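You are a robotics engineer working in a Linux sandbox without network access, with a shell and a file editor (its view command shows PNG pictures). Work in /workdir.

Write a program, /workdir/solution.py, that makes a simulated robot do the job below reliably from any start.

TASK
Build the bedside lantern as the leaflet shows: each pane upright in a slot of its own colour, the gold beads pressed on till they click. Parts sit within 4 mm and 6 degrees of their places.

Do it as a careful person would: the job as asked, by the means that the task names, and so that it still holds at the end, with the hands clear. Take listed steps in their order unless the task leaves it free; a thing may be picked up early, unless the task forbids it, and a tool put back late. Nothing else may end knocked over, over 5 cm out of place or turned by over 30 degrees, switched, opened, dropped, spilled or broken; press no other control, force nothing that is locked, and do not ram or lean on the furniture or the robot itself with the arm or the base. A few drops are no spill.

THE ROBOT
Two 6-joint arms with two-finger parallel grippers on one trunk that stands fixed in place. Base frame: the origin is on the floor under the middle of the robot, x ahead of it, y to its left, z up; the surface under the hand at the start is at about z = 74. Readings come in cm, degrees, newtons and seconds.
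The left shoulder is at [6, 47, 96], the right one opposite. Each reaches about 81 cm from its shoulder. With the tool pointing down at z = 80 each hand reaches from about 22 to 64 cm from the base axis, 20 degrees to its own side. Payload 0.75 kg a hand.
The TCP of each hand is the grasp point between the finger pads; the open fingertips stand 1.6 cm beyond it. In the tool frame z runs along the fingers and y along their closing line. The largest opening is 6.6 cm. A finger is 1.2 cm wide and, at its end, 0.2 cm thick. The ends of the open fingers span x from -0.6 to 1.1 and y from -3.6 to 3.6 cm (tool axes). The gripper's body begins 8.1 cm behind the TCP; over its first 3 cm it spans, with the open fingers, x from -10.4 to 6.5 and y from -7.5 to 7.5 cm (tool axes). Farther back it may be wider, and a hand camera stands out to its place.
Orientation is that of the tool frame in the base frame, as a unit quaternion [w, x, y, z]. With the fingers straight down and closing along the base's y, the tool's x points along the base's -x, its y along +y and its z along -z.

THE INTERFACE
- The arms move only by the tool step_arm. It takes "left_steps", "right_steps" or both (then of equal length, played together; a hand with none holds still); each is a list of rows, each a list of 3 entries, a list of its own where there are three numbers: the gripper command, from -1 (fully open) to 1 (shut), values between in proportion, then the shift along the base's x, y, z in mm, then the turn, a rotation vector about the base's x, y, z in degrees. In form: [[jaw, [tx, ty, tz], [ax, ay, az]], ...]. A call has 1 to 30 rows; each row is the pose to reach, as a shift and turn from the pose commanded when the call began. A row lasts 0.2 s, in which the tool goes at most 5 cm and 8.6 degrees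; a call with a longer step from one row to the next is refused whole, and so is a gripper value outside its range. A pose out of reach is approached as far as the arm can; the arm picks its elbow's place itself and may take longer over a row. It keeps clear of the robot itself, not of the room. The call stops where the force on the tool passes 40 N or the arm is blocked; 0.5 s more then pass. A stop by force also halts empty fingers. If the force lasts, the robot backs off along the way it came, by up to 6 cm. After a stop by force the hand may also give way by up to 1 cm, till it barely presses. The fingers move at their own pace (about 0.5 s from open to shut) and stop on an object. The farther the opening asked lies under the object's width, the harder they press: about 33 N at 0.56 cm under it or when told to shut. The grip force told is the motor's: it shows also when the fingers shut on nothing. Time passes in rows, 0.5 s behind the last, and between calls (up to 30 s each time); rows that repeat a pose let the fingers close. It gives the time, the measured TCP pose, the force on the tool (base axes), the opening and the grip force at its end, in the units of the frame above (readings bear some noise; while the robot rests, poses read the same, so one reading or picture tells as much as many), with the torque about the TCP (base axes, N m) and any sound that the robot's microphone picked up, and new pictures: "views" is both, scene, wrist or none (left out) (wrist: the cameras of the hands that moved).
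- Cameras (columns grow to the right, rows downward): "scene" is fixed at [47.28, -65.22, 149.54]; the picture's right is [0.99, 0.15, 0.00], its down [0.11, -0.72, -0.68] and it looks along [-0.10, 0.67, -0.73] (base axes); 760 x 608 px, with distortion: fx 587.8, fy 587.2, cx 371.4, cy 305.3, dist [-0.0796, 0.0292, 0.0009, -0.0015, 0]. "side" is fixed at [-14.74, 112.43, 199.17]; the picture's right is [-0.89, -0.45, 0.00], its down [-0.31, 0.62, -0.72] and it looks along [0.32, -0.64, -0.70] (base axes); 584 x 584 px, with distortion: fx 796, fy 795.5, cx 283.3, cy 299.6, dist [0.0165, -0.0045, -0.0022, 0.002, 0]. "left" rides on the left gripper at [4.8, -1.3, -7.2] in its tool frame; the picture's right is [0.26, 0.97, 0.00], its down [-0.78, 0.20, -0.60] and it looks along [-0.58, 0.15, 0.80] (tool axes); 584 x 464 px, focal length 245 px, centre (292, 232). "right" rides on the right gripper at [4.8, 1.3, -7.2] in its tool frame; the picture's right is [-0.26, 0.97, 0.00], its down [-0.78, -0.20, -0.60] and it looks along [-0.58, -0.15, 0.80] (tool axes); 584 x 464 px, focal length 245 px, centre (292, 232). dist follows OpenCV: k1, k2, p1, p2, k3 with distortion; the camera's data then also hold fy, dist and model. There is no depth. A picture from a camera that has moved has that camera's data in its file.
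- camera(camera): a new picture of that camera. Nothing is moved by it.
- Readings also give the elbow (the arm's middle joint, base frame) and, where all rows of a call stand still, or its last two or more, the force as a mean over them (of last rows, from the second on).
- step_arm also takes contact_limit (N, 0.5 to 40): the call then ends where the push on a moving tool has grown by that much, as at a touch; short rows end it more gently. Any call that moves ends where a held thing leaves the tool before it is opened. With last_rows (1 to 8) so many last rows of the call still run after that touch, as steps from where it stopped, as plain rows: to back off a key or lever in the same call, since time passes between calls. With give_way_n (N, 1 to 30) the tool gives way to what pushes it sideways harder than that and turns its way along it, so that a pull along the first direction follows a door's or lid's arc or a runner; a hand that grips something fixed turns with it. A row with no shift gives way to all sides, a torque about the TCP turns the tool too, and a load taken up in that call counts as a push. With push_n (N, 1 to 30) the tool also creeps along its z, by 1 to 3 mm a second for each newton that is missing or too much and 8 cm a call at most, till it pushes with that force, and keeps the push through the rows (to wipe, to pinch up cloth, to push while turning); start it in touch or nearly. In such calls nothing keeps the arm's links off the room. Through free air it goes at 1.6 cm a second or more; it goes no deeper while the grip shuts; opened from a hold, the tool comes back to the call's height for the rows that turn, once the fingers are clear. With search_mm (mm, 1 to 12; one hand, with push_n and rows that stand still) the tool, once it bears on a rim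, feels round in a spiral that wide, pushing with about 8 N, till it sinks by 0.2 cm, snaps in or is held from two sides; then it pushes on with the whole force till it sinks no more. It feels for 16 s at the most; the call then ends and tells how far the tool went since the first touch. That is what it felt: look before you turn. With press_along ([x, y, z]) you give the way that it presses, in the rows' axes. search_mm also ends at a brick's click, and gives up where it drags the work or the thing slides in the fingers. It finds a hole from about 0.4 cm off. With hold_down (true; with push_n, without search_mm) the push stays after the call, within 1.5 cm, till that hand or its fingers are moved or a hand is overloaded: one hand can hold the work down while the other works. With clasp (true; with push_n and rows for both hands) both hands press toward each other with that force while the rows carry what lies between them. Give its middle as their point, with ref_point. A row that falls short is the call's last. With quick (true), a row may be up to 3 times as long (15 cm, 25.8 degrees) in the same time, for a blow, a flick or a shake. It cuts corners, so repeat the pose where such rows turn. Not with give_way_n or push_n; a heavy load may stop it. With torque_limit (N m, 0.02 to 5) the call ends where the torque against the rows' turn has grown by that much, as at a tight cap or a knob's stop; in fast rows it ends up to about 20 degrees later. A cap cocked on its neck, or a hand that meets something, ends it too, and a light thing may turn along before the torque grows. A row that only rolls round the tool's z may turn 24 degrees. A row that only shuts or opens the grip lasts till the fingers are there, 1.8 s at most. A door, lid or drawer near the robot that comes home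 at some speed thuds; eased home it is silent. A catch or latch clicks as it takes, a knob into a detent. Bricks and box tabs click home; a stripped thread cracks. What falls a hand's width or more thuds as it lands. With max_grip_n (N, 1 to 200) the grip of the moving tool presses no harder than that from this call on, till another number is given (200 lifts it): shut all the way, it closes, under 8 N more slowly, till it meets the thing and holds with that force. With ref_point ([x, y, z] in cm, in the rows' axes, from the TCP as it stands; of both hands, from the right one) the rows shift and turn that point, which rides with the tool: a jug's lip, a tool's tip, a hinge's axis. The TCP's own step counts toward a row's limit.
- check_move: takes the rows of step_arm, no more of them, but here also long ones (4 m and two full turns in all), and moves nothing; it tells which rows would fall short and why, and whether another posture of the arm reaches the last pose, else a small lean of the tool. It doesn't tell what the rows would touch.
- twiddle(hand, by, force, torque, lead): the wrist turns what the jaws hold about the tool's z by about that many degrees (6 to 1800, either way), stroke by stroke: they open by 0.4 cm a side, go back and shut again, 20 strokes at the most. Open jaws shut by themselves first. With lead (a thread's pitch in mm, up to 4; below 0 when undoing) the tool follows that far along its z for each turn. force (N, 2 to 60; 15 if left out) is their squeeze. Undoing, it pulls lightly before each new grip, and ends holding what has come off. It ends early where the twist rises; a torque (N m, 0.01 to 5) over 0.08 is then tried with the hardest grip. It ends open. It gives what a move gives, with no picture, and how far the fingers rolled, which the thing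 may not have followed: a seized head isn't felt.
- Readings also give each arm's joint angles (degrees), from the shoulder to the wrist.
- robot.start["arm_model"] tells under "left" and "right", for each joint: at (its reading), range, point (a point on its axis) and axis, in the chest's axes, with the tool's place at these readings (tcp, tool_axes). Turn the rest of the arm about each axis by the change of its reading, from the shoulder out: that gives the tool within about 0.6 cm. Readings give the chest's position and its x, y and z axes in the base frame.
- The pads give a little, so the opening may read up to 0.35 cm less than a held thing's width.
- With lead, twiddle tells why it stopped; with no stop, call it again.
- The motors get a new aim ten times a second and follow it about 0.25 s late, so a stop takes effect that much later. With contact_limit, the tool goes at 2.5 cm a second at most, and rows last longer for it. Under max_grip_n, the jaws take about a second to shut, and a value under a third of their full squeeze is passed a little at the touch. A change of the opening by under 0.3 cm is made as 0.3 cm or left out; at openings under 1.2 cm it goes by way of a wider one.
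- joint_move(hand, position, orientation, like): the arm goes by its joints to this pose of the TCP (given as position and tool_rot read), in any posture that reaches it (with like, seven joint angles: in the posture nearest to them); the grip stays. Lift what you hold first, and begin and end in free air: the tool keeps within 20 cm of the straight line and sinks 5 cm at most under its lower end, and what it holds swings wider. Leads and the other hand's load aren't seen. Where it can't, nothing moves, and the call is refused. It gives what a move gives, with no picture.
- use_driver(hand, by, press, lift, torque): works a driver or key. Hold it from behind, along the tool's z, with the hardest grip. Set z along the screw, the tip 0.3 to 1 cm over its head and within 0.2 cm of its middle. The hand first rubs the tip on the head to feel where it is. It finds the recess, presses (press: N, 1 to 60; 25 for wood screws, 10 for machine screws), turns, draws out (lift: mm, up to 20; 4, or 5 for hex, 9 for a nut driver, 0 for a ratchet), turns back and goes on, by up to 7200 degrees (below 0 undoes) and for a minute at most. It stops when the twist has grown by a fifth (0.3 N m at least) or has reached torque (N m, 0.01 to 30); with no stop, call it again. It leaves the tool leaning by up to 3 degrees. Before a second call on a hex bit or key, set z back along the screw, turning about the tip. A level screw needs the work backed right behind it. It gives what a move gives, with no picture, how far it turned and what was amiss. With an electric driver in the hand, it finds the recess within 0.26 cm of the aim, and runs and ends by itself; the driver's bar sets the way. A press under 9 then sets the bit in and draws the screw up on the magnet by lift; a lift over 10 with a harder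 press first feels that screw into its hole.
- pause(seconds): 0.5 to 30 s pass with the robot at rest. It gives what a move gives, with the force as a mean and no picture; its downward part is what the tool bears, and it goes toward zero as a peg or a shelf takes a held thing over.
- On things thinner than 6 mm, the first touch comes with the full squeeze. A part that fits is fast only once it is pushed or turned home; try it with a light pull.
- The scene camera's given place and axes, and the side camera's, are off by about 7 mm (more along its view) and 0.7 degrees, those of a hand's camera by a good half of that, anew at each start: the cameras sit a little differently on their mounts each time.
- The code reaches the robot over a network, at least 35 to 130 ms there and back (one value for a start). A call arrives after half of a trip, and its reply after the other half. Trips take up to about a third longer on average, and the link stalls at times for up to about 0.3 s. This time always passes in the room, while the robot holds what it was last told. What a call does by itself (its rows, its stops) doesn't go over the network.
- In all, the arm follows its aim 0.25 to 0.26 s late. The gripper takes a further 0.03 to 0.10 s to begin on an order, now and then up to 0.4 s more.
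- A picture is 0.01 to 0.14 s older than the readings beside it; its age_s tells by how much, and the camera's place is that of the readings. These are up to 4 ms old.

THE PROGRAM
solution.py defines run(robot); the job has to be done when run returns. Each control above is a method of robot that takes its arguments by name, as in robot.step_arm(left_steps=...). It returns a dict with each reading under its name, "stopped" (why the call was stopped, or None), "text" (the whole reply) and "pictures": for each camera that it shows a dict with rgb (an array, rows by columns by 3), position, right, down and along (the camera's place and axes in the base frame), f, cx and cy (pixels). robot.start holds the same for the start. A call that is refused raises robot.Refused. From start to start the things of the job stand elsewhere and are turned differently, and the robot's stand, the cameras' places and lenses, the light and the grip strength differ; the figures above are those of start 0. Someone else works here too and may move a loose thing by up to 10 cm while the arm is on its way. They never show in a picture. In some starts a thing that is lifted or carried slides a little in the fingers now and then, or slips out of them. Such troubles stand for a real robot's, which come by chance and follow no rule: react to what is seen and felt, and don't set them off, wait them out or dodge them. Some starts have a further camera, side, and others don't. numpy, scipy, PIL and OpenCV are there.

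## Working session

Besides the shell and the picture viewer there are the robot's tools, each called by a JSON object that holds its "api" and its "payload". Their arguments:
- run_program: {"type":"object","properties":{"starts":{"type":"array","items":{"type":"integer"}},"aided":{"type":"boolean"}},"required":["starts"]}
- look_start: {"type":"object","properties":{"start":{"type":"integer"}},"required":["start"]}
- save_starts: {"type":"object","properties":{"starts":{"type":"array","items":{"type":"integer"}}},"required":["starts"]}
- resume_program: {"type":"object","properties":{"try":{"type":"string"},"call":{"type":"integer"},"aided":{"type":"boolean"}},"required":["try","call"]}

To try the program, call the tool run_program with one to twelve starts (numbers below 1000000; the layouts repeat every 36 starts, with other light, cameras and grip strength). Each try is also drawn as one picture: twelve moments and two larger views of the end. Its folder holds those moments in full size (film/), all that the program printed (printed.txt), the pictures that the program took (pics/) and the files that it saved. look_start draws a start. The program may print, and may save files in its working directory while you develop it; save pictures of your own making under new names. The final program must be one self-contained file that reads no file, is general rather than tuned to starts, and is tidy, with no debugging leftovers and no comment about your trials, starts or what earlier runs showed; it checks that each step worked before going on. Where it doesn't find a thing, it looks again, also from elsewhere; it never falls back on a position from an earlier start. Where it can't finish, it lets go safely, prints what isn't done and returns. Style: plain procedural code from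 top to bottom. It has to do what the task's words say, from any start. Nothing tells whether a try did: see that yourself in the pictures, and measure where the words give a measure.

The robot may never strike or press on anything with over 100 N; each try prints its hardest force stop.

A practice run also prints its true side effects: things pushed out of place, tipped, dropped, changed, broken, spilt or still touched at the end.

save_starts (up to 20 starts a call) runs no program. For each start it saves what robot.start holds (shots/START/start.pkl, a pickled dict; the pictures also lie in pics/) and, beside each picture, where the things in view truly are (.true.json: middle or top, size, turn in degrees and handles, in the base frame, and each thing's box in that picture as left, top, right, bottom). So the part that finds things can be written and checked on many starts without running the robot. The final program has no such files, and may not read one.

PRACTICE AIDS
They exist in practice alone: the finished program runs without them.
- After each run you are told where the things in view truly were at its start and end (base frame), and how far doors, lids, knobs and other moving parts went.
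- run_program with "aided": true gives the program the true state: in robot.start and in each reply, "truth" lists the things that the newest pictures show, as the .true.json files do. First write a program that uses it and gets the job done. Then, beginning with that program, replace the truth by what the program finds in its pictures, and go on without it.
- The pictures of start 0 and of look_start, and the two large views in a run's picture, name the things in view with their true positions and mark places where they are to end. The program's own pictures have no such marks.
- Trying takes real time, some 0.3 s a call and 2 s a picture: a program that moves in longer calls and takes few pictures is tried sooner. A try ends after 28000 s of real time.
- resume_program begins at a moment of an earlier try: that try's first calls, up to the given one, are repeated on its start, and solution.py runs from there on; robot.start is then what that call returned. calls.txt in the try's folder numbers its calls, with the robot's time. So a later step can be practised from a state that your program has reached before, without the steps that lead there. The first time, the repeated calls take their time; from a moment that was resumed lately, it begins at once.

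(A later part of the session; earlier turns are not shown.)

```bash
cd /workdir && ls && cat kin.py mo.py ex4.py
```

```text
G.json
cams.pkl
dev.py
dry.py
ex2.py
ex3.py
ex4.py
explore_head.py
geo.py
kin.py
mo.py
mont.py
pics
runs
shots
solution.py
src
start0
t1.py
t2.py
t3.py
truth_all.py
v
import numpy as np
from scipy.spatial.transform import Rotation as Rot
def R_of(q): return Rot.from_quat([q[1],q[2],q[3],q[0]]).as_matrix()
DOWN=np.diag([-1.,1,-1])
def rz(a): return Rot.from_euler('z',a,degrees=True).as_matrix()
def ry(a): return Rot.from_euler('y',a,degrees=True).as_matrix()
def rx(a): return Rot.from_euler('x',a,degrees=True).as_matrix()
def fk(m,q):
    R=np.eye(3);t=np.zeros(3)
    for a,p,ax,qq in zip(m['at'],m['point'],m['axis'],q):
        ax=np.array(ax,float)
        if not ax.any(): continue
        Q=Rot.from_rotvec(ax/np.linalg.norm(ax)*np.radians(qq-a)).as_matrix()
        t=t+R@(np.array(p)-Q@np.array(p)); R=R@Q
    return R@np.array(m['tcp'])+t+[0,0,96], R@np.array(m['tool_axes']).T
SH={'left':np.array([6,47,96.]),'right':np.array([6,-47,96.])}
LU=np.hypot(30,5.955); AU=np.degrees(np.arctan2(5.955,30)); LF=30.0; LW=19.97
RANGE=np.array([[-175,175],[-104,70],[2,178],[-175,175],[-105,126],[-175,175]],float)
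def fk0(h,q):
    s=-1 if h=='left' else 1
    R=rz(s*q[0])@ry(q[1]); p=SH[h]+R@[5.955,0,30]
    R=R@ry(q[2]); e=p; p=p+R@[0,0,LF]
    R=R@rz(s*q[3])@ry(q[4])@rz(s*q[5])
    return p+R@[0,0,LW],R
def ik(h,p,R,flip=False):
    s=-1 if h=='left' else 1
    w=np.array(p)-R[:,2]*LW-SH[h]; d=np.linalg.norm(w)
    c=(d*d-LU*LU-LF*LF)/(2*LU*LF)
    if abs(c)>1: return None
    b=np.degrees(np.arccos(c))
    q1=np.degrees(np.arctan2(w[1],w[0]))
    el=np.degrees(np.arctan2(np.hypot(w[0],w[1]),w[2]))
    q2=el-np.degrees(np.arctan2(LF*np.sin(np.radians(b)),LU+LF*c))-AU
    q3=b+AU
    M=(rz(q1)@ry(q2+q3)).T@R
    sg=-1 if flip else 1
    q5=sg*np.degrees(np.arccos(np.clip(M[2,2],-1,1)))
    q4=np.degrees(np.arctan2(sg*M[1,2],sg*M[0,2])); q6=np.degrees(np.arctan2(sg*M[2,1],-sg*M[2,0]))
    return np.array([s*q1,q2,q3,s*q4,q5,s*q6])
import pickle
CAMP={'left':np.array([4.8,-1.3,-7.2]),'right':np.array([4.8,1.3,-7.2])}
CMD={}; JAW={'left':-1,'right':-1}; LOG=[]; LAST={}
def T(h,p,tilt,roll=0,daz=0):
    az=np.degrees(np.arctan2(p[1]-SH[h][1],p[0]-6))+daz
    return rz(az)@ry(-tilt)@DOWN@rz(roll)
def qof(h): return ik(h,LAST[h+'_position'],R_of(LAST[h+'_tool_rot']))
def note(tag,h,r):
    LAST.update(r); LOG.append((tag,h,{k:np.array(v) for k,v in CMD.items()},r))
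def sync(robot,h,p,R):
    q=Rot.from_matrix(R).as_quat()
    r=robot.joint_move(hand=h,position=list(map(float,p)),orientation=[q[3],q[0],q[1],q[2]])
    CMD[h]=ik(h,p,R); note('sync',h,r)
def play(robot,h,qs,jaw=None,views=None,tag='',**kw):
    if jaw is not None: JAW[h]=jaw
    for i in range(0,len(qs),30):
        p0,R0=fk0(h,CMD[h]); rows=[]
        for q in qs[i:i+30]:
            p,R=fk0(h,q); rows.append([JAW[h],list((p-p0)*10),list(Rot.from_matrix(R@R0.T).as_rotvec(degrees=True))])
        k=dict(kw); k[h+'_steps']=rows
        if views and i+30>=len(qs): k['views']=views
        r=robot.step_arm(**k); CMD[h]=q; note(tag,h,r)
        if r['stopped'] or 'out of reach' in r['text']: print('STOP',tag,r['stopped'],[l for l in r['text'].split('\n') if 'reach' in l])
    return r
BIAS=np.array([0,1.0,.5,0,.15,0]); DEAD=np.array([.13,.85,.25,.18,.25,.2])
def go(robot,h,p,R,jaw=None,views=None,line=False,settle=0,tag='go',step=3):
    q1=ik(h,p,R); assert q1 is not None,(h,p)
    q0=qof(h); p0,R0=fk0(h,q0)
    rv=Rot.from_matrix(R@R0.T).as_rotvec()
    n=int(max(np.linalg.norm(p-p0)/step,np.degrees(np.linalg.norm(rv))/5,np.abs(q1-q0).max()/5))+2
    qs=[]; prev=q0; off=CMD[h]-q0
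    for i in range(1,n+1):
        t=i/n
        q=ik(h,p0+(p-p0)*t,Rot.from_rotvec(rv*t).as_matrix()@R0) if line else q0+(q1-q0)*t
        s=np.clip((q-prev)/0.1,-1,1); off=off+np.abs(s)*(-BIAS+np.sign(s)*DEAD-off); prev=q
        qs.append(q+off)
    r=play(robot,h,qs,jaw,views if not settle else None,tag)
    for k in range(settle):
        e=q1-qof(h); off=CMD[h]-q1
        s=np.abs(e)>.08
        want=-BIAS+np.sign(e)*DEAD
        new=np.where(e>0,np.maximum(want,off+e),np.minimum(want,off+e))
        r=play(robot,h,[q1+np.where(s,new,off)],None,views if k==settle-1 else None,tag+'_s')
    return r
def grip(robot,h,jaw,**kw): return play(robot,h,[CMD[h]]*3,jaw,tag='grip',**kw)
def snap(robot,c,tag='snap'):
    r=robot.camera(camera=c); LOG.append((tag,c,{k:np.array(v) for k,v in CMD.items()},r)); return r
def begin(robot):
    LAST.update(robot.start); LOG.append(('start',None,{},robot.start))
    for h,s in(('left',1),('right',-1)):
        p=np.array([34,38*s,106.]); sync(robot,h,p,T(h,p,10))
def save(): pickle.dump(LOG,open('log.pkl','wb'))
def run(robot):
    begin(robot)
    tr=robot.start['truth']; P=np.array(tr[0]['centre']); P[2]=77
    rng=np.random.default_rng(1)
    for h,s in(('left',1),('right',-1)):
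        n=0
        while n<16:
            p=P+[rng.uniform(-18,6),rng.uniform(-10,10),rng.uniform(16,26)]
            R=T(h,p,rng.uniform(-5,45),rng.uniform(-120,120) if n%2 else rng.uniform(-30,30),rng.uniform(-50,50))
            q=ik(h,p,R)
            if q is None or q[2]<30 or q[4]<15 or q[4]>115 or abs(q[5])>150 or abs(q[3])>80: continue
            c=p+R@CAMP[h]; d=R.T@(P-c); d/=np.linalg.norm(d)
            if d@[-.25,0,.968]<.975: continue
            if (p+R@[-10.4,0,-8.1])[2]<95 or (p+R@[6.5,0,-8.1])[2]<95: continue
            go(robot,h,p,R,views='wrist',tag='cal'); n+=1
        p=np.array([34,38*s,106.]); go(robot,h,p,T(h,p,10))
    for h in('left','right'):
        for j in(-.5,0,.5,.85,1,-1): grip(robot,h,j,views='wrist')
    save()
```

```bash
cd /workdir && cat src/a_base.py src/b_solid.py src/c_edges.py geo.py G.json
```

```text
import cv2
import numpy as np
from scipy.spatial import ConvexHull
from scipy.spatial.transform import Rotation

cv2.setNumThreads(1)

# ---------------------------------------------------------------- poses (4 x 4 matrices, cm)

UP = np.array([0.0, 0.0, 1.0])


def unit(v):
    return v / np.maximum(np.linalg.norm(v, axis=-1, keepdims=True), 1e-9)


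def pose(axes, origin):
    T = np.eye(4)
    T[:3, :3], T[:3, 3] = axes, origin
    return T


def shift(x, y=None, z=0.0):
    return pose(np.eye(3), x if y is None else (x, y, z))


def turn(axis, degrees):
    i, j = {"x": (1, 2), "y": (2, 0), "z": (0, 1)}[axis]
    T = np.eye(4)
    T[i, i] = T[j, j] = np.cos(np.radians(degrees))
    T[j, i] = np.sin(np.radians(degrees))
    T[i, j] = -T[j, i]
    return T


def inverse(T):
    return pose(T[:3, :3].T, -T[:3, :3].T @ T[:3, 3])


def apply(T, points):
    return np.asarray(points, float) @ T[:3, :3].T + T[:3, 3]


def twist(v):
    """Pose from a shift (cm) and a rotation vector (degrees)."""
    return pose(cv2.Rodrigues(np.radians(np.array(v[3:], float)))[0], v[:3])


def untwist(T):
    return np.r_[T[:3, 3], Rotation.from_matrix(T[:3, :3]).as_rotvec(degrees=True)]


def heading(v):
    return np.degrees(np.arctan2(v[1], v[0]))


def wrap(degrees, period=360.0):
    return (degrees + period / 2) % period - period / 2


def angle_between(a, b):
    return np.degrees(np.arccos(np.clip(unit(a) @ unit(b), -1, 1)))


# ---------------------------------------------------------------- convex solids

def solid(points, colour, edges=True):
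    """Convex hull of the points, with its planes and, if asked, the edges that pictures are matched to."""
    points = np.asarray(points, float)
    hull = ConvexHull(points)
    face = np.repeat(np.arange(len(hull.simplices)), 3)
    corner = np.tile(np.arange(3), len(hull.simplices))
    other = hull.neighbors.ravel()
    bend = np.sum(hull.equations[face, :3] * hull.equations[other, :3], axis=1)
    keep = (face < other) & (bend < 0.9999) & edges
    face, corner, other = face[keep], corner[keep], other[keep]
    ends = np.stack([hull.simplices[face, (corner + 1) % 3], hull.simplices[face, (corner + 2) % 3]], axis=1)
    middle = (points.min(0) + points.max(0)) / 2
    return {"points": points, "colour": np.array(colour, float), "planes": np.unique(hull.equations.round(5), axis=0),
            "ends": ends, "sides": np.stack([hull.equations[face], hull.equations[other]], axis=1),
            "sharp": bend[keep] < 0.8, "middle": middle, "radius": np.linalg.norm(points - middle, axis=1).max()}


def lathe(profile, sides=24):
    """Points of a round body about z from (radius, height) pairs; with six sides the radius is that of the corners."""
    a = np.radians((np.arange(sides) + 0.5) * 360 / sides)
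    grow = 1.0 if sides == 6 else 1 + (1 - np.cos(np.pi / sides)) * 2 / 3
    return np.concatenate([np.stack([r * grow * np.cos(a), r * grow * np.sin(a), np.full(sides, z)], 1)
                           for r, z in profile])


def box(xs, ys, zs):
    return np.array([(x, y, z) for x in xs for y in ys for z in zs], float)


def shape(solids):
    """Solids gathered into one body, with their edges in common arrays."""
    first = np.cumsum([0] + [len(s["points"]) for s in solids])
    body = {key: np.concatenate([s[key] for s in solids]) for key in ("points", "sides", "sharp")}
    body["ends"] = np.concatenate([s["ends"] + k for s, k in zip(solids, first)])
    body["owner"] = np.concatenate([np.full(len(s["ends"]), k) for k, s in enumerate(solids)])
    body["middles"] = np.array([s["middle"] for s in solids])
    body["radii"] = np.array([s["radius"] for s in solids])
    body["solids"] = solids
    return body


def cast(bodies, eye, rays):
    """First hit of each unit ray on a list of (shape, pose): distance, body number, solid number and shaded colour."""
    near = np.full(len(rays), 1e-4)
    which, part = np.full(len(rays), -1), np.full(len(rays), -1)
    colour = np.full((len(rays), 3), (150.0, 125.0, 100.0))
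    for b, (body, T) in enumerate(bodies):
        origin, local = apply(inverse(T), eye), rays @ T[:3, :3]
        to = body["middles"] - origin
        tangent = np.sum(to * to, axis=1) - body["radii"] ** 2
        inside = to @ local.T > np.where(tangent > 0, np.sqrt(np.abs(tangent)), -1e9)[:, None]
        for k in np.flatnonzero(inside.any(1)):
            planes, index = body["solids"][k]["planes"], np.flatnonzero(inside[k])
            gap = planes[:, :3] @ origin + planes[:, 3]
            front = gap > 0
            if not front.any():
                continue
            nearness = (planes[:, :3] / (-gap[:, None] + 1e-12)) @ local[index].T
            enter = nearness[front].min(0)
            hit = (enter > nearness[~front].max(0, initial=0)) & (enter > near[index])
            index = index[hit]
            rise = planes[front][nearness[front][:, hit].argmin(0), :3] @ T[2, :3]
            near[index], which[index], part[index] = enter[hit], b, k
            colour[index] = body["solids"][k]["colour"] * (0.72 + 0.28 * rise[:, None])
    return 1 / near, which, part, colour


# ---------------------------------------------------------------- edges in pictures

def tint(rgb):
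    """Colours as (brightness, redness, blueness) on a log scale, so that differences do not depend on the light."""
    v = np.log(np.asarray(rgb, np.float32) + 14)
    return np.stack([0.45 * v[..., 1], v[..., 0] - v[..., 1], v[..., 2] - v[..., 1]], axis=-1)


def prepare(picture):
    """A picture without lens distortion, with its pinhole data and its camera's stated pose."""
    rgb, f, centre = picture["rgb"], picture["f"], np.array([picture["cx"], picture["cy"]])
    if "dist" in picture:
        lens = np.array([[f, 0, centre[0]], [0, picture.get("fy", f), centre[1]], [0, 0, 1]])
        pinhole = np.array([[f, 0, centre[0]], [0, f, centre[1]], [0, 0, 1]])
        rgb = cv2.undistort(rgb, lens, np.array(picture["dist"], float), None, pinhole)
    rgb = cv2.GaussianBlur(rgb.astype(np.float32), (0, 0), 0.55)
    axes = Rotation.from_matrix(np.array([picture["right"], picture["down"], picture["along"]]).T).as_matrix()
    return {"rgb": rgb, "tint": tint(rgb), "f": f, "centre": centre - 0.5, "size": np.array(rgb.shape[1::-1]),
            "stated": pose(axes, picture["position"])}


def project(view, camera, points):
    p = apply(inverse(camera), points)
    return view["centre"] + view["f"] * p[..., :2] / np.maximum(p[..., 2:], 0.05), p[..., 2]


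def rays_through(view, camera, pixels):
    flat = (pixels - view["centre"]) / view["f"]
    return unit(np.c_[flat, np.ones(len(flat))] @ camera[:3, :3].T)


def in_picture(view, pixels, border=3):
    return np.all((pixels > border) & (pixels < view["size"] - 1 - border), axis=-1)


def look_up(image, pixels):
    flat = np.ascontiguousarray(pixels.reshape(len(pixels), -1, 2), np.float32)
    return cv2.remap(image, flat, None, cv2.INTER_LINEAR, borderMode=cv2.BORDER_REPLICATE).reshape(*pixels.shape[:-1], -1)


def edge_samples(view, camera, bodies, wanted, spacing=4.0, most=400):
    """Points on the visible edges of the wanted bodies, each with the colours expected on its two sides."""
    eye, found = camera[:3, 3], []
    for b in wanted:
        body, T = bodies[b]
        facing = body["sides"] @ np.r_[apply(inverse(T), eye), 1] > 0
        edge = np.flatnonzero(np.where(body["sharp"], facing.any(1), facing[:, 0] != facing[:, 1]))
        a, z = apply(T, body["points"])[body["ends"][edge].T]
        count = np.ceil(np.linalg.norm(z - a, axis=1) / 0.15).astype(int)
        i = np.repeat(np.arange(len(edge)), count)
        along = (np.arange(len(i)) - np.repeat(np.cumsum(count) - count, count) + 0.5) / count[i]
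        step = ((z - a) / count[:, None])[i]
        points = a[i] + (z - a)[i] * along[:, None]
        pixels, depth = project(view, camera, points)
        tangent = (project(view, camera, points + 0.01 * step)[0] - pixels) * 100
        length = np.cumsum(np.linalg.norm(tangent, axis=1) * (in_picture(view, pixels) & (depth > 2)))
        if len(length) and length[-1] > 0:
            k = np.flatnonzero(np.diff(np.floor(length / max(spacing, length[-1] / most)), prepend=0))
            found.append((np.full(len(k), b), body["owner"][edge[i[k]]], edge[i[k]], along[k], points[k], step[k],
                          pixels[k], unit(tangent[k, ::-1] * [1, -1])))
    if not sum(len(f[0]) for f in found):
        return None
    s = dict(zip(("body", "part", "edge", "along", "point", "step", "pixel", "normal"), map(np.concatenate, zip(*found))))
    beside = np.concatenate([s["pixel"] - 0.9 * s["normal"], s["pixel"] + 0.9 * s["normal"]])
    distance, which, part, colour = (v.reshape(2, len(s["body"]), -1) for v in
                                     cast(bodies, eye, rays_through(view, camera, beside)))
    own = (which[..., 0] == s["body"]) & (part[..., 0] == s["part"])
    clear = own | (distance[..., 0] > np.linalg.norm(s["point"] - eye, axis=1) - 0.4)
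    s["contrast"] = tint(colour[1]) - tint(colour[0])
    s["inner"] = np.where(own[0], -1.0, 1.0)
    s["colour"] = tint(np.where(own[0][:, None], colour[0], colour[1]))
    keep = own.any(0) & clear.all(0) & (np.linalg.norm(s["contrast"], axis=1) > 0.1)
    return {key: v[keep] for key, v in s.items()} if keep.sum() > 3 else None


def likeness(seen, expected):
    """0 to 1: how much a change of colour across an edge is like the expected one."""
    size, due = np.linalg.norm(seen, axis=-1), np.linalg.norm(expected, axis=-1)
    cos = np.maximum(np.sum(seen * expected, axis=-1) / (size * due + 1e-6), 0)
    return cos ** 2 * np.minimum(size / (0.06 + 0.35 * due), 1) ** 2


def edge_candidates(view, s, reach):
    """For each sample, the offsets (pixels along its normal) of the picture's edges nearby, and their likeness."""
    d = np.arange(-reach - 1.5, reach + 1.6, 0.5)
    line = s["pixel"][:, None] + d[None, :, None] * s["normal"][:, None]
    aside = 0.8 * s["normal"][:, None, ::-1] * [1, -1]
    rgb = (look_up(view["rgb"], line + aside) + look_up(view["rgb"], line - aside)) / 2
    slope = np.linalg.norm(rgb[:, 2:] - rgb[:, :-2], axis=2)
    before, peak, after = slope[:, 1:-3], slope[:, 2:-2], slope[:, 3:-1]
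    colours = tint(rgb)
    weight = likeness(colours[:, 6:] - colours[:, :-6], s["contrast"][:, None]) * (peak >= before) * (peak > after)
    weight *= in_picture(view, line[:, 3:-3], 1)
    offset = d[3:-3] + np.clip(0.25 * (after - before) / (2 * peak - before - after + 1e-6), -0.25, 0.25)
    best = np.argsort(-weight, axis=1)[:, :6]
    return np.take_along_axis(offset, best, 1), np.take_along_axis(weight, best, 1)


def edge_scores(view, s, pixels, normals, width):
    """Mean likeness of the picture's edges to the samples, for many trial placings (first axis) of them."""
    key = ("smooth", width)
    if key not in view:
        view[key] = cv2.GaussianBlur(view["tint"], (0, 0), 0.5 * width)
    seen = look_up(view[key], pixels + width * normals) - look_up(view[key], pixels - width * normals)
    return np.mean(likeness(seen, s["contrast"]) * in_picture(view, pixels), axis=1)
# parametric geometry for development
G=dict(PR=9.8,PH=2.0,SC=8.2,SO=1.12,SI=0.72,SH=3.8,RL=2.4,RA=7.1,RI=0.3,RO=0.6,RH=3.3,RC=0.15,GO=2.45,GI=2.05,GH=2.6,
       BX0=-21,BX1=12,BY0=-42,BY1=42,
       TF=0.62,TG=1.8,TR=0.85,TH=12.0,TP=0.32,TP1=13.7,TP2=0.17,TT=14.2,HR=1.2,HH=1.6,
       LEAN=2.0,PX=0.0,NW=2.85,NT=0.25,NH=11.6,NB=0.35,KL=2.2,KT=0.65,KH=1.2,
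       CR=1.9,CH=5.1,CF=0.4,
       FR=9.5,FH=0.5,FC=7.0,FD=1.6,FE=2.8,FK=1.1,FK1=5.2,FK2=0.7,FT=5.7,FO=0.45,FS=8.2,
       QR=0.9,QL=2.4,QT=1.7,QE=0.6,QH=0.38,GX=-15,GY0=-10,GD=4.0,GR=0.25,GZ=0.7)
WOOD,TABLE,RED,BRASS,DARK=(185,130,68),(200,170,130),(135,52,38),(205,145,45),(45,18,8)
COL={'blue':(70,105,165),'orange':(225,115,45),'green':(70,145,55)}
LIGHT={'blue':(165,175,190),'orange':(255,215,150),'green':(190,205,130)}
def plinth_shape(g):
    s=[solid(lathe([(g['PR'],0),(g['PR'],g['PH'])],6),RED),
       solid(lathe([(g['GO'],g['PH']),(g['GO'],g['GH'])],32),BRASS),
       solid(lathe([(g['GI'],g['GH']-.02),(g['GI'],g['GH']+.003)],32),RED)]
    for k in range(6):
        at=turn('z',60*k+30)@shift(g['SC'],0)
        s+=[solid(apply(at,lathe([(g['SO'],g['PH']),(g['SO'],g['SH'])])),BRASS),
            solid(apply(at,lathe([(g['SI'],g['SH']-.02),(g['SI'],g['SH']+.003)])),DARK)]
        for side in(-1,1):
            cut=[(g['RI'],g['PH']),(g['RO'],g['PH']),(g['RO'],g['RH']),(g['RI']+g['RC'],g['RH']),(g['RI'],g['RH']-1.5*g['RC'])]
            s.append(solid(apply(turn('z',60*k),[(g['RA']+side*x,y,z) for x,z in cut for y in(-g['RL'],g['RL'])]),COL[['blue','orange','green'][k%3]]))
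    return shape(s)
HOLD_POST=[(-13,-15-4.4*k) for k in range(6)]
HOLD_PANE=[(-9.7,18,'orange'),(-9.7,27,'blue'),(-9.7,36,'green'),(5.3,18,'blue'),(5.3,27,'green'),(5.3,36,'orange')]
def board_shape(g):
    B=(130,88,48)
    s=[solid(box((g['BX0'],g['BX1']),(g['BY0'],g['BY1']),(-.6,0)),WOOD)]
    for x,y in HOLD_POST: s.append(solid(apply(shift(x,y),lathe([(g['HR'],0),(g['HR'],g['HH'])],16)),B))
    for x,y,_ in HOLD_PANE: s.append(solid(box((x-g['KT'],x+g['KT']),(y-g['KL'],y+g['KL']),(0,g['KH'])),B))
    for k in range(6): s.append(solid(apply(shift(g['GX'],g['GY0']+k*g['GD']),lathe([(g['GR'],0),(g['GR'],g['GZ'])],8)),B))
    return shape(s)
def post_shape(g):
    C=(120,42,30)
    return shape([solid(lathe([(g['TF'],0),(g['TF'],g['TG'])]),C),solid(lathe([(g['TR'],g['TG']),(g['TR'],g['TH'])]),C),solid(lathe([(g['TP'],g['TH']),(g['TP'],g['TP1']),(g['TP2'],g['TT'])],16),C)])
def pane_shape(g,c):
    w,t,h,b=g['NW'],g['NT'],g['NH'],g['NB']
    return shape([solid(box((-t,t),(-w,w),(0,h)),COL[c]),solid(box((-t-.003,t+.003),(b-w,w-b),(3,h-b)),LIGHT[c])])
def candle_shape(g):
    return shape([solid(lathe([(g['CR'],0),(g['CR'],g['CH'])],32),(250,225,175)),solid(lathe([(.2,g['CH']),(g['CF'],g['CH']+.8),(.08,6.8)],12),(240,160,55))])
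def roof_shape(g):
    C=(150,58,42)
    s=[solid(lathe([(g['FR'],0),(g['FR'],g['FH'])],6),C),solid(lathe([(g['FC'],g['FH']),(g['FD'],g['FE'])],6),C),
       solid(lathe([(g['FK'],g['FE']),(g['FK'],g['FK1']),(g['FK2'],g['FT'])]),BRASS)]
    for k in range(6): s.append(solid(apply(turn('z',60*k+30)@shift(g['FS'],0),lathe([(g['FO'],g['FH']-.02),(g['FO'],g['FH']+.003)],16)),DARK))
    return shape(s)
def bead_shape(g):
    return shape([solid(lathe([(g['QR'],0),(g['QR'],g['QT']),(g['QE'],g['QL'])]),(190,135,30)),solid(lathe([(g['QH'],-.003),(g['QH'],.02)],16),DARK)])

import os
if os.path.exists('/workdir/G.json'): G.update(json.load(open('/workdir/G.json')))
{"PR": 9.681, "PH": 2.039, "SC": 7.793, "SO": 0.937, "SI": 0.613, "SH": 3.757, "RL": 2.292, "RA": 6.749, "RI": 0.29, "RO": 0.694, "RH": 3.173, "RC": 0.059, "GO": 2.325, "GI": 1.978, "GH": 2.747, "BX0": -19.961, "BX1": 12.885, "BY0": -41.808, "BY1": 41.839, "TF": 0.62, "TG": 1.8, "TR": 0.822, "TH": 11.783, "TP": 0.32, "TP1": 13.7, "TP2": 0.17, "TT": 12.548, "HR": 1.176, "HH": 1.677, "LEAN": -2.451, "PX": 0.0, "NW": 2.815, "NT": 0.261, "NH": 11.553, "NB": 0.361, "KL": 2.283, "KT": 0.633, "KH": 3.879, "CR": 1.895, "CH": 4.97, "CF": 0.4, "FR": 9.571, "FH": 0.529, "FC": 7.0, "FD": 1.6, "FE": 2.8, "FK": 1.1, "FK1": 5.2, "FK2": 0.7, "FT": 5.7, "FO": 0.45, "FS": 8.2, "QR": 0.9, "QL": 2.4, "QT": 1.7, "QE": 0.6, "QH": 0.38, "GX": -14.189, "GY0": -9.612, "GD": 4.189, "GR": 0.25, "GZ": 0.7}
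```

```bash
cd /workdir && cat dev.py t2.py t3.py mont.py
```

```text
import pickle,glob,sys,time,json
for _f in ('src/a_base.py','src/b_solid.py','src/c_edges.py','geo.py'): exec(open('/workdir/'+_f).read())
np.set_printoptions(linewidth=200,suppress=True,precision=2)
def draw(view,s,scale=2,off=None,w=None):
    im=cv2.resize(np.clip(255*(view['rgb']/255)**.8,0,255).astype(np.uint8)[...,::-1],None,fx=scale,fy=scale,interpolation=cv2.INTER_CUBIC).copy()
    if s is None: return im
    for i,(p,n) in enumerate(zip(s['pixel'],s['normal'])):
        t=np.array([n[1],-n[0]])*.8
        c=(0,255,0) if w is None or w[i]>.3 else (255,0,255)
        cv2.line(im,tuple((((p-t+.5)*scale-.5)*16).astype(int)),tuple((((p+t+.5)*scale-.5)*16).astype(int)),c,1,cv2.LINE_AA,4)
    return im
def jac(view,cam,s,T):
    p=apply(inverse(cam),s['point'])
    g=np.c_[s['normal'],-np.sum(s['normal']*p[:,:2],1)/p[:,2]]*(view['f']/p[:,2:])@cam[:3,:3].T
    return np.c_[g@T[:3,:3],np.cross(s['point']-T[:3,3],g)@T[:3,:3]*np.pi/180],g
def em(J,off,w,prior,x0,sig):
    x=np.zeros(J.shape[1])
    for sg in sig:
        r=off-(J@x)[:,None]
        k=w*np.exp(-.5*(r/sg)**2); tot=k.sum(1)
        W=tot/(tot+.15); m=(k*off).sum(1)/(tot+1e-9)
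        A=(J*W[:,None]).T@J/max(sg,1)**2
        x=np.linalg.solve(A+prior,J.T@(W*m)/max(sg,1)**2+prior@x0)
    return x,W,m-J@x
def fitcam(view,cam,bodies,wanted,search=True):
    if search:
      for span,step,wd in((7,.7,2.5),(1,.35,1.5)):
        s=edge_samples(view,cam,bodies,wanted,6,120)
        g=np.arange(-span,span+.01,step)
        H=[twist([0,0,0,a,b,c]) for a in g for b in g for c in np.arange(-span,span+.01,step*3)]
        px=np.array([project(view,cam@h,s['point'])[0] for h in H])
        sc=edge_scores(view,s,px,s['normal'][None],wd); cam=cam@H[sc.argmax()]
    for reach,sig in((8,[4,3,3,2,2,1.5,1.5]),(4,[2,1.5,1,1,.8,.8]),(3,[1,.8,.7,.7,.7])):
        s=edge_samples(view,cam,bodies,wanted,3,800)
        off,w=edge_candidates(view,s,reach)
        x,W,r=em(-jac(view,cam,s,cam)[0],off,w,np.eye(6)*.1,np.zeros(6),sig)
        cam=cam@twist(x)
    return cam,s,W,r
def truth_bodies(tr,g=G):
    P=[t for t in tr if t['name']=='lantern plinth'][0]
    posts=[t for t in tr if t['name']=='lantern post']; panes=[t for t in tr if 'pane' in t['name']]
    A=np.array(HOLD_POST+[(x,y) for x,y,_ in HOLD_PANE])
    order=[0,1,2,3,4,5]+[8,7,6,10,9,11]
    Bp=np.array([t['centre'][:2] for t in posts+panes]); A=A[order]
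    a0,b0=A.mean(0),Bp.mean(0); H=(A-a0).T@(Bp-b0); yaw=np.degrees(np.arctan2(H[0,1]-H[1,0],H[0,0]+H[1,1]))
    B=shift(b0[0],b0[1],74.6)@turn('z',yaw)@shift(-a0[0],-a0[1])
    out={'plinth':(plinth_shape(g),shift(P['centre'][0],P['centre'][1],74.6)@turn('z',P['yaw']+90)),'board':(board_shape(g),B)}
    ps=post_shape(g)
    for k,(x,y) in enumerate(HOLD_POST): out['post%d'%k]=(ps,B@shift(x,y))
    for k,(x,y,c) in enumerate(HOLD_PANE): out['pane%d'%k]=(pane_shape(g,c),B@shift(x,y,5.8)@turn('y',g.get('LEAN',0))@shift(0,0,-5.8))
    for t in tr:
        c=t['centre']
        if 'candle' in t['name']: out['candle']=(candle_shape(g),shift(c[0],c[1],t['foot_top_z'][0]))
        if 'roof' in t['name']: out['roof']=(roof_shape(g),shift(c[0],c[1],t['foot_top_z'][0])@turn('z',t['yaw']+90))
    out['table']=(shape([solid(box((-24,40),(-55,55),(-3,-.6)),TABLE,False)]),B)
    return out
def fingermask(v):
    r=v['rgb']; m=((r.max(2)<75)&(r.max(2)-r.min(2)<22)).astype(np.uint8)
    m=cv2.morphologyEx(m,cv2.MORPH_OPEN,np.ones((9,9),np.uint8))
    return cv2.dilate(m,np.ones((9,9),np.uint8))
def sub(s,k): return {a:b[k] for a,b in s.items()}
def geofit(items,make,keys,rounds,G):
    """items: dicts v,cam,key ; make(key,g)->list of bodies"""
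    for reach,sig in rounds:
        cache={}
        for it in items:
            if it['key'] not in cache:
                b0=make(it['key'],G); ds=[]
                for k in keys:
                    g=dict(G); g[k]+=1e-3
                    ds.append([(apply(T,b['points'])-apply(T0,a['points']))/1e-3 for (b,T),(a,T0) in zip(make(it['key'],g),b0)])
                cache[it['key']]=b0,[np.array([d[i] for d in ds]) for i in range(len(b0))]
            b0,ds=cache[it['key']]; v=it['v']
            s=edge_samples(v,it['cam'],b0,it.get('wanted',range(len(b0)-1)),3,600)
            if 'mask' in it: px=s['pixel'].round().astype(int); s=sub(s,it['mask'][px[:,1],px[:,0]]==0)
            off,w=edge_candidates(v,s,reach); Jc,g=jac(v,it['cam'],s,it['cam'])
            Jg=np.zeros((len(g),len(keys)))
            for b in np.unique(s['body']):
                m=s['body']==b; e=b0[b][0]['ends'][s['edge'][m]]; t=s['along'][m][None,:,None]
                Jg[m]=np.einsum('knj,nj->nk',ds[b][:,e[:,0]]*(1-t)+ds[b][:,e[:,1]]*t,g[m])
            it.update(s=s,off=off,w=w,Jc=-Jc,Jg=Jg,x=np.zeros(6))
        y=np.zeros(len(keys))
        for sg in sig:
            A=np.eye(len(keys))*30; b=np.zeros(len(keys))
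            for it in items:
                r=it['off']-(it['Jc']@it['x']+it['Jg']@y)[:,None]
                k=it['w']*np.exp(-.5*(r/sg)**2); tot=k.sum(1); W=tot/(tot+.15); m=(k*it['off']).sum(1)/(tot+1e-9)
                Jc,Jg=it['Jc'],it['Jg']; Ai=np.linalg.inv((Jc*W[:,None]).T@Jc+np.eye(6)*.5); B=(Jc*W[:,None]).T@Jg; bc=Jc.T@(W*m)
                A+=(Jg*W[:,None]).T@Jg-B.T@Ai@B; b+=Jg.T@(W*m)-B.T@Ai@bc; it['t']=Ai,B,bc; it['W']=W; it['r']=m-Jc@it['x']-Jg@y
            y=np.linalg.solve(A,b)
            for it in items: Ai,B,bc=it['t']; it['x']=Ai@(bc-B@y)
        for it in items: it['cam']=it['cam']@twist(it['x'])
        for k,d in zip(keys,y): G[k]=round(G[k]+d,3)
        print('W %.3f rms %.3f'%(np.mean([it['W'].mean() for it in items]),np.sqrt(np.mean([np.average(it['r']**2,weights=it['W']) for it in items]))))
    print({k:float(G[k]) for k in keys})
from dev import *
items=[];TR={}
for st in(0,4,14):
    log=pickle.load(open(f'runs/008_start{st}/log.pkl','rb')); TR[st]=log[0][3]['truth']
    bodies=list(truth_bodies(TR[st]).values())
    for tag,h,cmd,r in log:
        if tag=='cal' and r.get('pictures'):
            v=prepare(r['pictures'][h]); cam,s,W,res=fitcam(v,v['stated'],bodies,[0])
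            v={k:x for k,x in v.items() if k in('rgb','f','centre','size','stated')}
            items.append(dict(v=v,cam=cam,key=st,mask=fingermask(v),h=h,r={k:x for k,x in r.items() if k not in('pictures','truth')},cmd=cmd[h]))
make=lambda k,g:list(truth_bodies(TR[k],g).values())
keys='PR PH SC SO SI SH RL RA RI RO RH RC GO GI GH BX0 BX1 BY0 BY1 TR TH TT HR HH NW NT NH NB KL KT KH LEAN CR CH FR FH GX GY0 GD'.split()
geofit(items,make,keys,[(12,[6,5,4,3,3,2,2]),(10,[5,4,3,3,2,2]),(8,[4,3,2,2,1.5,1.5]),(5,[2,2,1.5,1,1,1]),(3,[1,1,.8,.8,.7,.7])],G)
json.dump({k:float(x) for k,x in G.items()},open('G.json','w'))
pickle.dump([{k:it[k] for k in('cam','key','h','r','cmd')}|{'stated':it['v']['stated'],'W':it['W'].mean()} for it in items],open('cams.pkl','wb'))
cv2.imwrite('v/a.png',np.vstack([draw(it['v'],it['s'],3,w=it['W'])[:800][::-1,::-1] for it in (items[0],items[17])]))
from dev import *
import kin
from scipy.optimize import least_squares
C=pickle.load(open('cams.pkl','rb'))
def FK(h,q): p,R=kin.fk0(h,q); return pose(R,p)
for st in(0,4,14):
  for h in('left','right'):
    D=[c for c in C if c['key']==st and c['h']==h and c['W']>.45]
    Q=[kin.ik(h,c['r'][h+'_position'],kin.R_of(c['r'][h+'_tool_rot'])) for c in D]
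    M=[inverse(FK(h,q))@c['stated'] for q,c in zip(Q,D)]
    M0=M[0]@twist(np.mean([untwist(inverse(M[0])@m) for m in M],0))
    tools=[c['stated']@inverse(M0) for c in D]; Q=[kin.ik(h,T[:3,3],T[:3,:3]) for T in tools]
    true=[c['cam']@inverse(M0) for c in D]
    if st==0:
        for q,T,U,c in zip(Q,tools,true,D): print(q.round(0),'dp',U[:3,3]-T[:3,3],'dq',kin.ik(h,U[:3,3],U[:3,:3])-q,'off',c['cmd']-q)
    def res(x):
        return np.concatenate([untwist(inverse(FK(h,q+x[:6])@twist(x[6:12]))@U) for q,U in zip(Q,true)]+[x*.05])
    o=least_squares(res,np.zeros(12)); print(st,h,len(D),o.x,'rms',o.fun[:-12].reshape(-1,6).std(0))
import cv2,numpy as np,sys
def mont(files,cols,scale=1,rot=False,out='v/a.png',crop=None):
    ims=[]
    for f in files:
        im=cv2.imread(f)
        if crop: im=im[crop[1]:crop[3],crop[0]:crop[2]]
        if rot: im=im[::-1,::-1].copy()
        if scale!=1: im=cv2.resize(im,None,fx=scale,fy=scale,interpolation=cv2.INTER_CUBIC if scale>1 else cv2.INTER_AREA)
        im=im.copy()
        cv2.putText(im,f.split('/')[-1][:-4],(3,14),0,0.5,(0,255,255),1)
        ims.append(im)
    H=max(i.shape[0] for i in ims);W=max(i.shape[1] for i in ims)
    ims=[np.pad(i,((0,H-i.shape[0]),(0,W-i.shape[1]),(0,0))) for i in ims]
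    while len(ims)%cols: ims.append(ims[0]*0)
    cv2.imwrite(out,np.vstack([np.hstack(ims[i:i+cols]) for i in range(0,len(ims),cols)]))
if __name__=='__main__':
    import argparse
    a=argparse.ArgumentParser();a.add_argument('dir');a.add_argument('names',nargs='+');a.add_argument('-c',type=int,default=3);a.add_argument('-s',type=float,default=1);a.add_argument('-r',action='store_true');a.add_argument('-k',type=int,nargs=4)
    a=a.parse_args()
    import glob
    fs=[f for n in a.names for f in sorted(glob.glob(f'{a.dir}/{n}*.png'))]
    mont(fs,a.c,a.s,a.r,crop=a.k)
```

```bash
cd /workdir && python - <<'E'
import json
G=json.load(open('G.json')); G.update(KH=1.2,TT=14.2,FS=7.8,GX=-14.5,GY0=-10,GD=4.0,RC=.15)
json.dump(G,open('G.json','w'))
E
sed -i "s/h=h,r={k/h=h,read={k/; s/('cam','key','h','r','cmd')/('cam','key','h','read','cmd')/; s/ TH TT / TH /; s/ KL KT KH / KL KT /; s/ GX GY0 GD'/'/; s/ RC / /" t2.py && sed -i "s/c\['r'\]/c['read']/g" t3.py && time python t2.py && python t3.py
```

```text
W 0.683 rms 0.709
W 0.683 rms 0.705
W 0.665 rms 0.560
W 0.640 rms 0.420
W 0.619 rms 0.349
{'PR': 9.683, 'PH': 2.016, 'SC': 7.793, 'SO': 0.937, 'SI': 0.614, 'SH': 3.737, 'RL': 2.289, 'RA': 6.751, 'RI': 0.285, 'RO': 0.692, 'RH': 3.196, 'GO': 2.324, 'GI': 1.978, 'GH': 2.726, 'BX0': -19.965, 'BX1': 12.862, 'BY0': -41.815, 'BY1': 41.784, 'TR': 0.821, 'TH': 11.782, 'HR': 1.177, 'HH': 1.68, 'NW': 2.816, 'NT': 0.259, 'NH': 11.528, 'NB': 0.363, 'KL': 2.306, 'KT': 0.675, 'LEAN': -2.461, 'CR': 1.896, 'CH': 4.957, 'FR': 9.574, 'FH': 0.533}
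[46. 22. 80.  4. 60. 10.] dp [-0.24  0.87  0.32] dq [-0.75 -0.98  0.73  0.73  1.45  0.28] off [ 0.18 -0.37 -0.91  0.01 -0.39  0.28]
[ 59.   9.  97. -28.  49. 126.] dp [-0.04  0.33  0.05] dq [-0.12  0.21 -0.87  0.78  2.09  0.49] off [ 0.12 -1.47 -0.26 -0.21 -0.09  0.07]
[ 41.  33.  54.   3.  80. -11.] dp [-0.09  0.78  0.34] dq [-0.86 -0.54  0.15  0.83  1.49  0.24] off [-0.21 -0.07 -1.43  0.27  0.43 -0.36]
[ 66.  30.  76. -36.  59.  99.] dp [-0.02  0.61  0.02] dq [-0.24 -0.18 -0.11  0.71  1.63  0.6 ] off [ 0.11 -2.17  0.22 -0.68 -0.35  0.42]
[47. 26. 80.  1. 56.  5.] dp [-0.13  0.75  0.3 ] dq [-0.71 -0.81  0.51  0.77  1.3   0.6 ] off [-0.22 -1.98 -0.04  0.5  -0.1  -0.37]
[ 53.   1. 109. -14.  37.  16.] dp [-0.03  0.92 -0.11] dq [-0.93 -0.8   0.73  1.34  1.04 -0.24] off [ 0.1  -1.55  0.09 -0.2  -0.31 -0.01]
[ 32.  24.  81.  26.  52. -27.] dp [-0.19  0.82  0.16] dq [-0.95 -0.76  0.83  0.76  1.17  0.11] off [-0.13 -0.25 -1.19  0.43  0.44 -0.27]
[53. 35. 48. -5. 90. 86.] dp [-0.09  0.28  0.46] dq [-0.34  0.88 -2.55  0.63  3.02  0.25] off [ 0.18 -0.15 -1.41 -0.3   0.58  0.29]
[ 60.  39.  47. -12.  83.  74.] dp [-0.16  0.46  0.33] dq [-0.26  0.04 -0.91  0.53  2.13  0.62] off [ 0.12 -0.56 -0.29 -0.46 -0.58 -0.24]
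[ 52.  12.  99. -23.  44. -65.] dp [0.35 1.02 0.32] dq [-1.51 -0.64 -0.28  2.29  1.59 -1.71] off [-0.08 -1.75  0.05 -0.38  0.01 -0.05]
[ 30.  45.  31.  19.  89. -50.] dp [0.17 0.97 0.09] dq [-1.3   0.51 -1.11  1.26  2.1   0.21] off [-0.11 -0.22 -1.35  0.57  0.36  0.21]
[ 56.  26.  69. -10.  70.  18.] dp [-0.08  0.81  0.2 ] dq [-0.69 -0.8   0.65  0.8   1.14  0.23] off [ 0.07 -2.02  0.15 -0.33 -0.4   0.22]
[ 59.  33.  68. -18.  68.  43.] dp [-0.22  0.73  0.25] dq [-0.36 -0.85  0.73  0.65  1.2   0.58] off [ 0.19 -0.49 -0.57 -0.52 -0.26  0.68]
[ 49.  33.  51.  -7.  83. -23.] dp [-0.    0.89  0.31] dq [-0.94 -0.73  0.44  0.93  1.29  0.05] off [-0.16 -0.26 -1.21  0.26  0.28 -0.23]
[ 32.  34.  64.  24.  66. -86.] dp [0.3  0.81 0.31] dq [-1.29  0.5  -1.45  0.96  2.7   0.23] off [-0.06 -0.27 -0.36  0.34 -0.   -0.08]
[  31.   37.   58.   22.   63. -132.] dp [0.56 0.72 0.22] dq [-1.42  1.51 -3.17  1.32  3.56  0.38] off [-0.17 -0.65 -0.5   0.04 -0.32 -0.08]
0 left 16 [-0.7   0.59 -0.47  0.84  1.18  0.17  0.28  0.08 -0.71  0.04 -0.25 -0.17] rms [0.13 0.1  0.1  0.13 0.16 0.13]
[48. 19. 83.  7. 53. 16.] dp [0.   0.17 0.12] dq [ 1.34  0.2  -0.68 -4.09  0.35 -2.84] off [-0.04 -0.23 -1.28  0.18 -0.05 -0.15]
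[ 46.  30.  73.   5.  47. -82.] dp [-0.26  0.92  0.33] dq [ 1.8   0.72 -1.84 -4.11  0.74 -2.42] off [-0.07 -0.26 -0.95 -0.14 -0.31  0.02]
[40. 43. 51.  4. 66. -9.] dp [-0.08  0.56  0.08] dq [ 1.7   0.71 -1.49 -4.26  0.53 -2.65] off [-0.08 -0.33 -1.18  0.09  0.15  0.63]
[ 45.  36.  48.  -8.  72. -55.] dp [0.13 0.61 0.35] dq [ 1.54  1.28 -2.44 -3.93  0.91 -2.7 ] off [ 0.23 -2.35 -0.75 -0.38 -0.13 -0.07]
[ 61.  18.  98. -43.  38.  85.] dp [-0.36  1.18  0.81] dq [ 1.55  0.25 -0.81 -3.74 -0.05 -2.89] off [ 0.19 -1.85  0.28 -0.87 -0.67  0.8 ]
[47. 39. 47. -1. 84. 85.] dp [-0.07  0.17  0.16] dq [ 1.55 -0.24  0.28 -3.97 -0.45 -2.71] off [-0.13 -0.37 -1.    0.31  0.18  0.12]
[ 63.  41.  52. -28.  70.  79.] dp [-0.24  0.66  0.92] dq [ 1.47  0.28 -1.05 -3.58  0.34 -2.68] off [ 0.11 -0.4   0.13 -0.6  -0.57 -0.13]
[ 36.  41.  52.  16.  67. -22.] dp [-0.    0.37 -0.24] dq [ 1.52  0.87 -1.68 -4.29  0.63 -2.39] off [-0.15 -0.55 -0.36  0.54 -0.1  -0.41]
[ 59.  23.  92. -30.  31.  18.] dp [-0.38  1.2   0.7 ] dq [ 1.61  0.58 -1.53 -3.65  0.62 -2.92] off [-0.09 -2.13  0.2  -0.24 -0.56  0.09]
[ 57.  40.  59. -22.  69.  -4.] dp [0.01 0.89 0.8 ] dq [ 1.65  0.63 -1.56 -4.01  0.33 -2.82] off [-0.15 -0.24 -1.2  -0.13  0.26 -0.07]
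[43. 35. 58.  4. 69. 16.] dp [-0.03  0.4   0.02] dq [ 1.71  0.58 -1.07 -4.42  0.33 -2.88] off [-0.13 -2.16 -0.85  0.42 -0.33  0.05]
[  40.   47.   40.   15.   80. -127.] dp [-0.11  0.58 -0.16] dq [ 1.79  1.24 -2.54 -4.18  0.93 -1.93] off [-0.16 -0.6  -0.55  0.16 -0.12 -0.17]
[45. 41. 51.  2. 78. -1.] dp [0.18 0.37 0.17] dq [ 1.45  0.89 -1.9  -3.94  0.74 -3.05] off [ 0.12 -2.3  -0.07  0.03 -0.2   0.28]
[ 51.  31.  69. -13.  53.  24.] dp [-0.04  0.7   0.47] dq [ 1.42  0.62 -1.39 -3.62  0.53 -3.19] off [ 0.07 -2.17  0.09 -0.36 -0.61  0.31]
[57. 19. 73. -8. 74. 53.] dp [0.35 0.35 0.36] dq [ 1.33  0.47 -0.9  -3.91 -0.11 -3.02] off [ 0.21 -1.68 -0.34  0.07  0.46  0.35]
[ 70.  31.  64. -29.  69. -17.] dp [-0.06  0.87  1.08] dq [ 1.49  0.63 -1.7  -3.94  0.28 -2.75] off [ 0.17 -0.3  -1.07 -0.38  0.15  0.06]
0 right 16 [ 1.74  0.53 -1.05 -4.09  0.14 -1.24 -0.05 -0.22 -0.04  0.03  0.11 -1.24] rms [0.09 0.08 0.07 0.14 0.14 0.22]
4 left 16 [-0.83 -1.38  1.54  3.6  -2.38  1.73  0.1  -0.37  0.09 -0.08 -0.13 -1.73] rms [0.19 0.17 0.11 0.09 0.09 0.12]
4 right 16 [ 0.25  0.06 -0.02 -0.19 -0.47  0.34  0.33 -0.48 -0.36 -0.14 -0.22  0.34] rms [0.06 0.06 0.07 0.12 0.13 0.13]
14 left 16 [-0.13  0.3  -0.27  0.11  0.27  2.98  0.52 -0.37 -0.4   0.19 -0.65 -2.98] rms [0.04 0.04 0.04 0.07 0.08 0.08]
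14 right 16 [-1.49 -0.35 -0.3   4.43  1.37 -0.39 -0.14  0.03  0.52 -0.02 -0.14 -0.39] rms [0.11 0.09 0.06 0.11 0.13 0.1 ]
real	0m36.408s
user	0m36.909s
sys	0m0.995s
```

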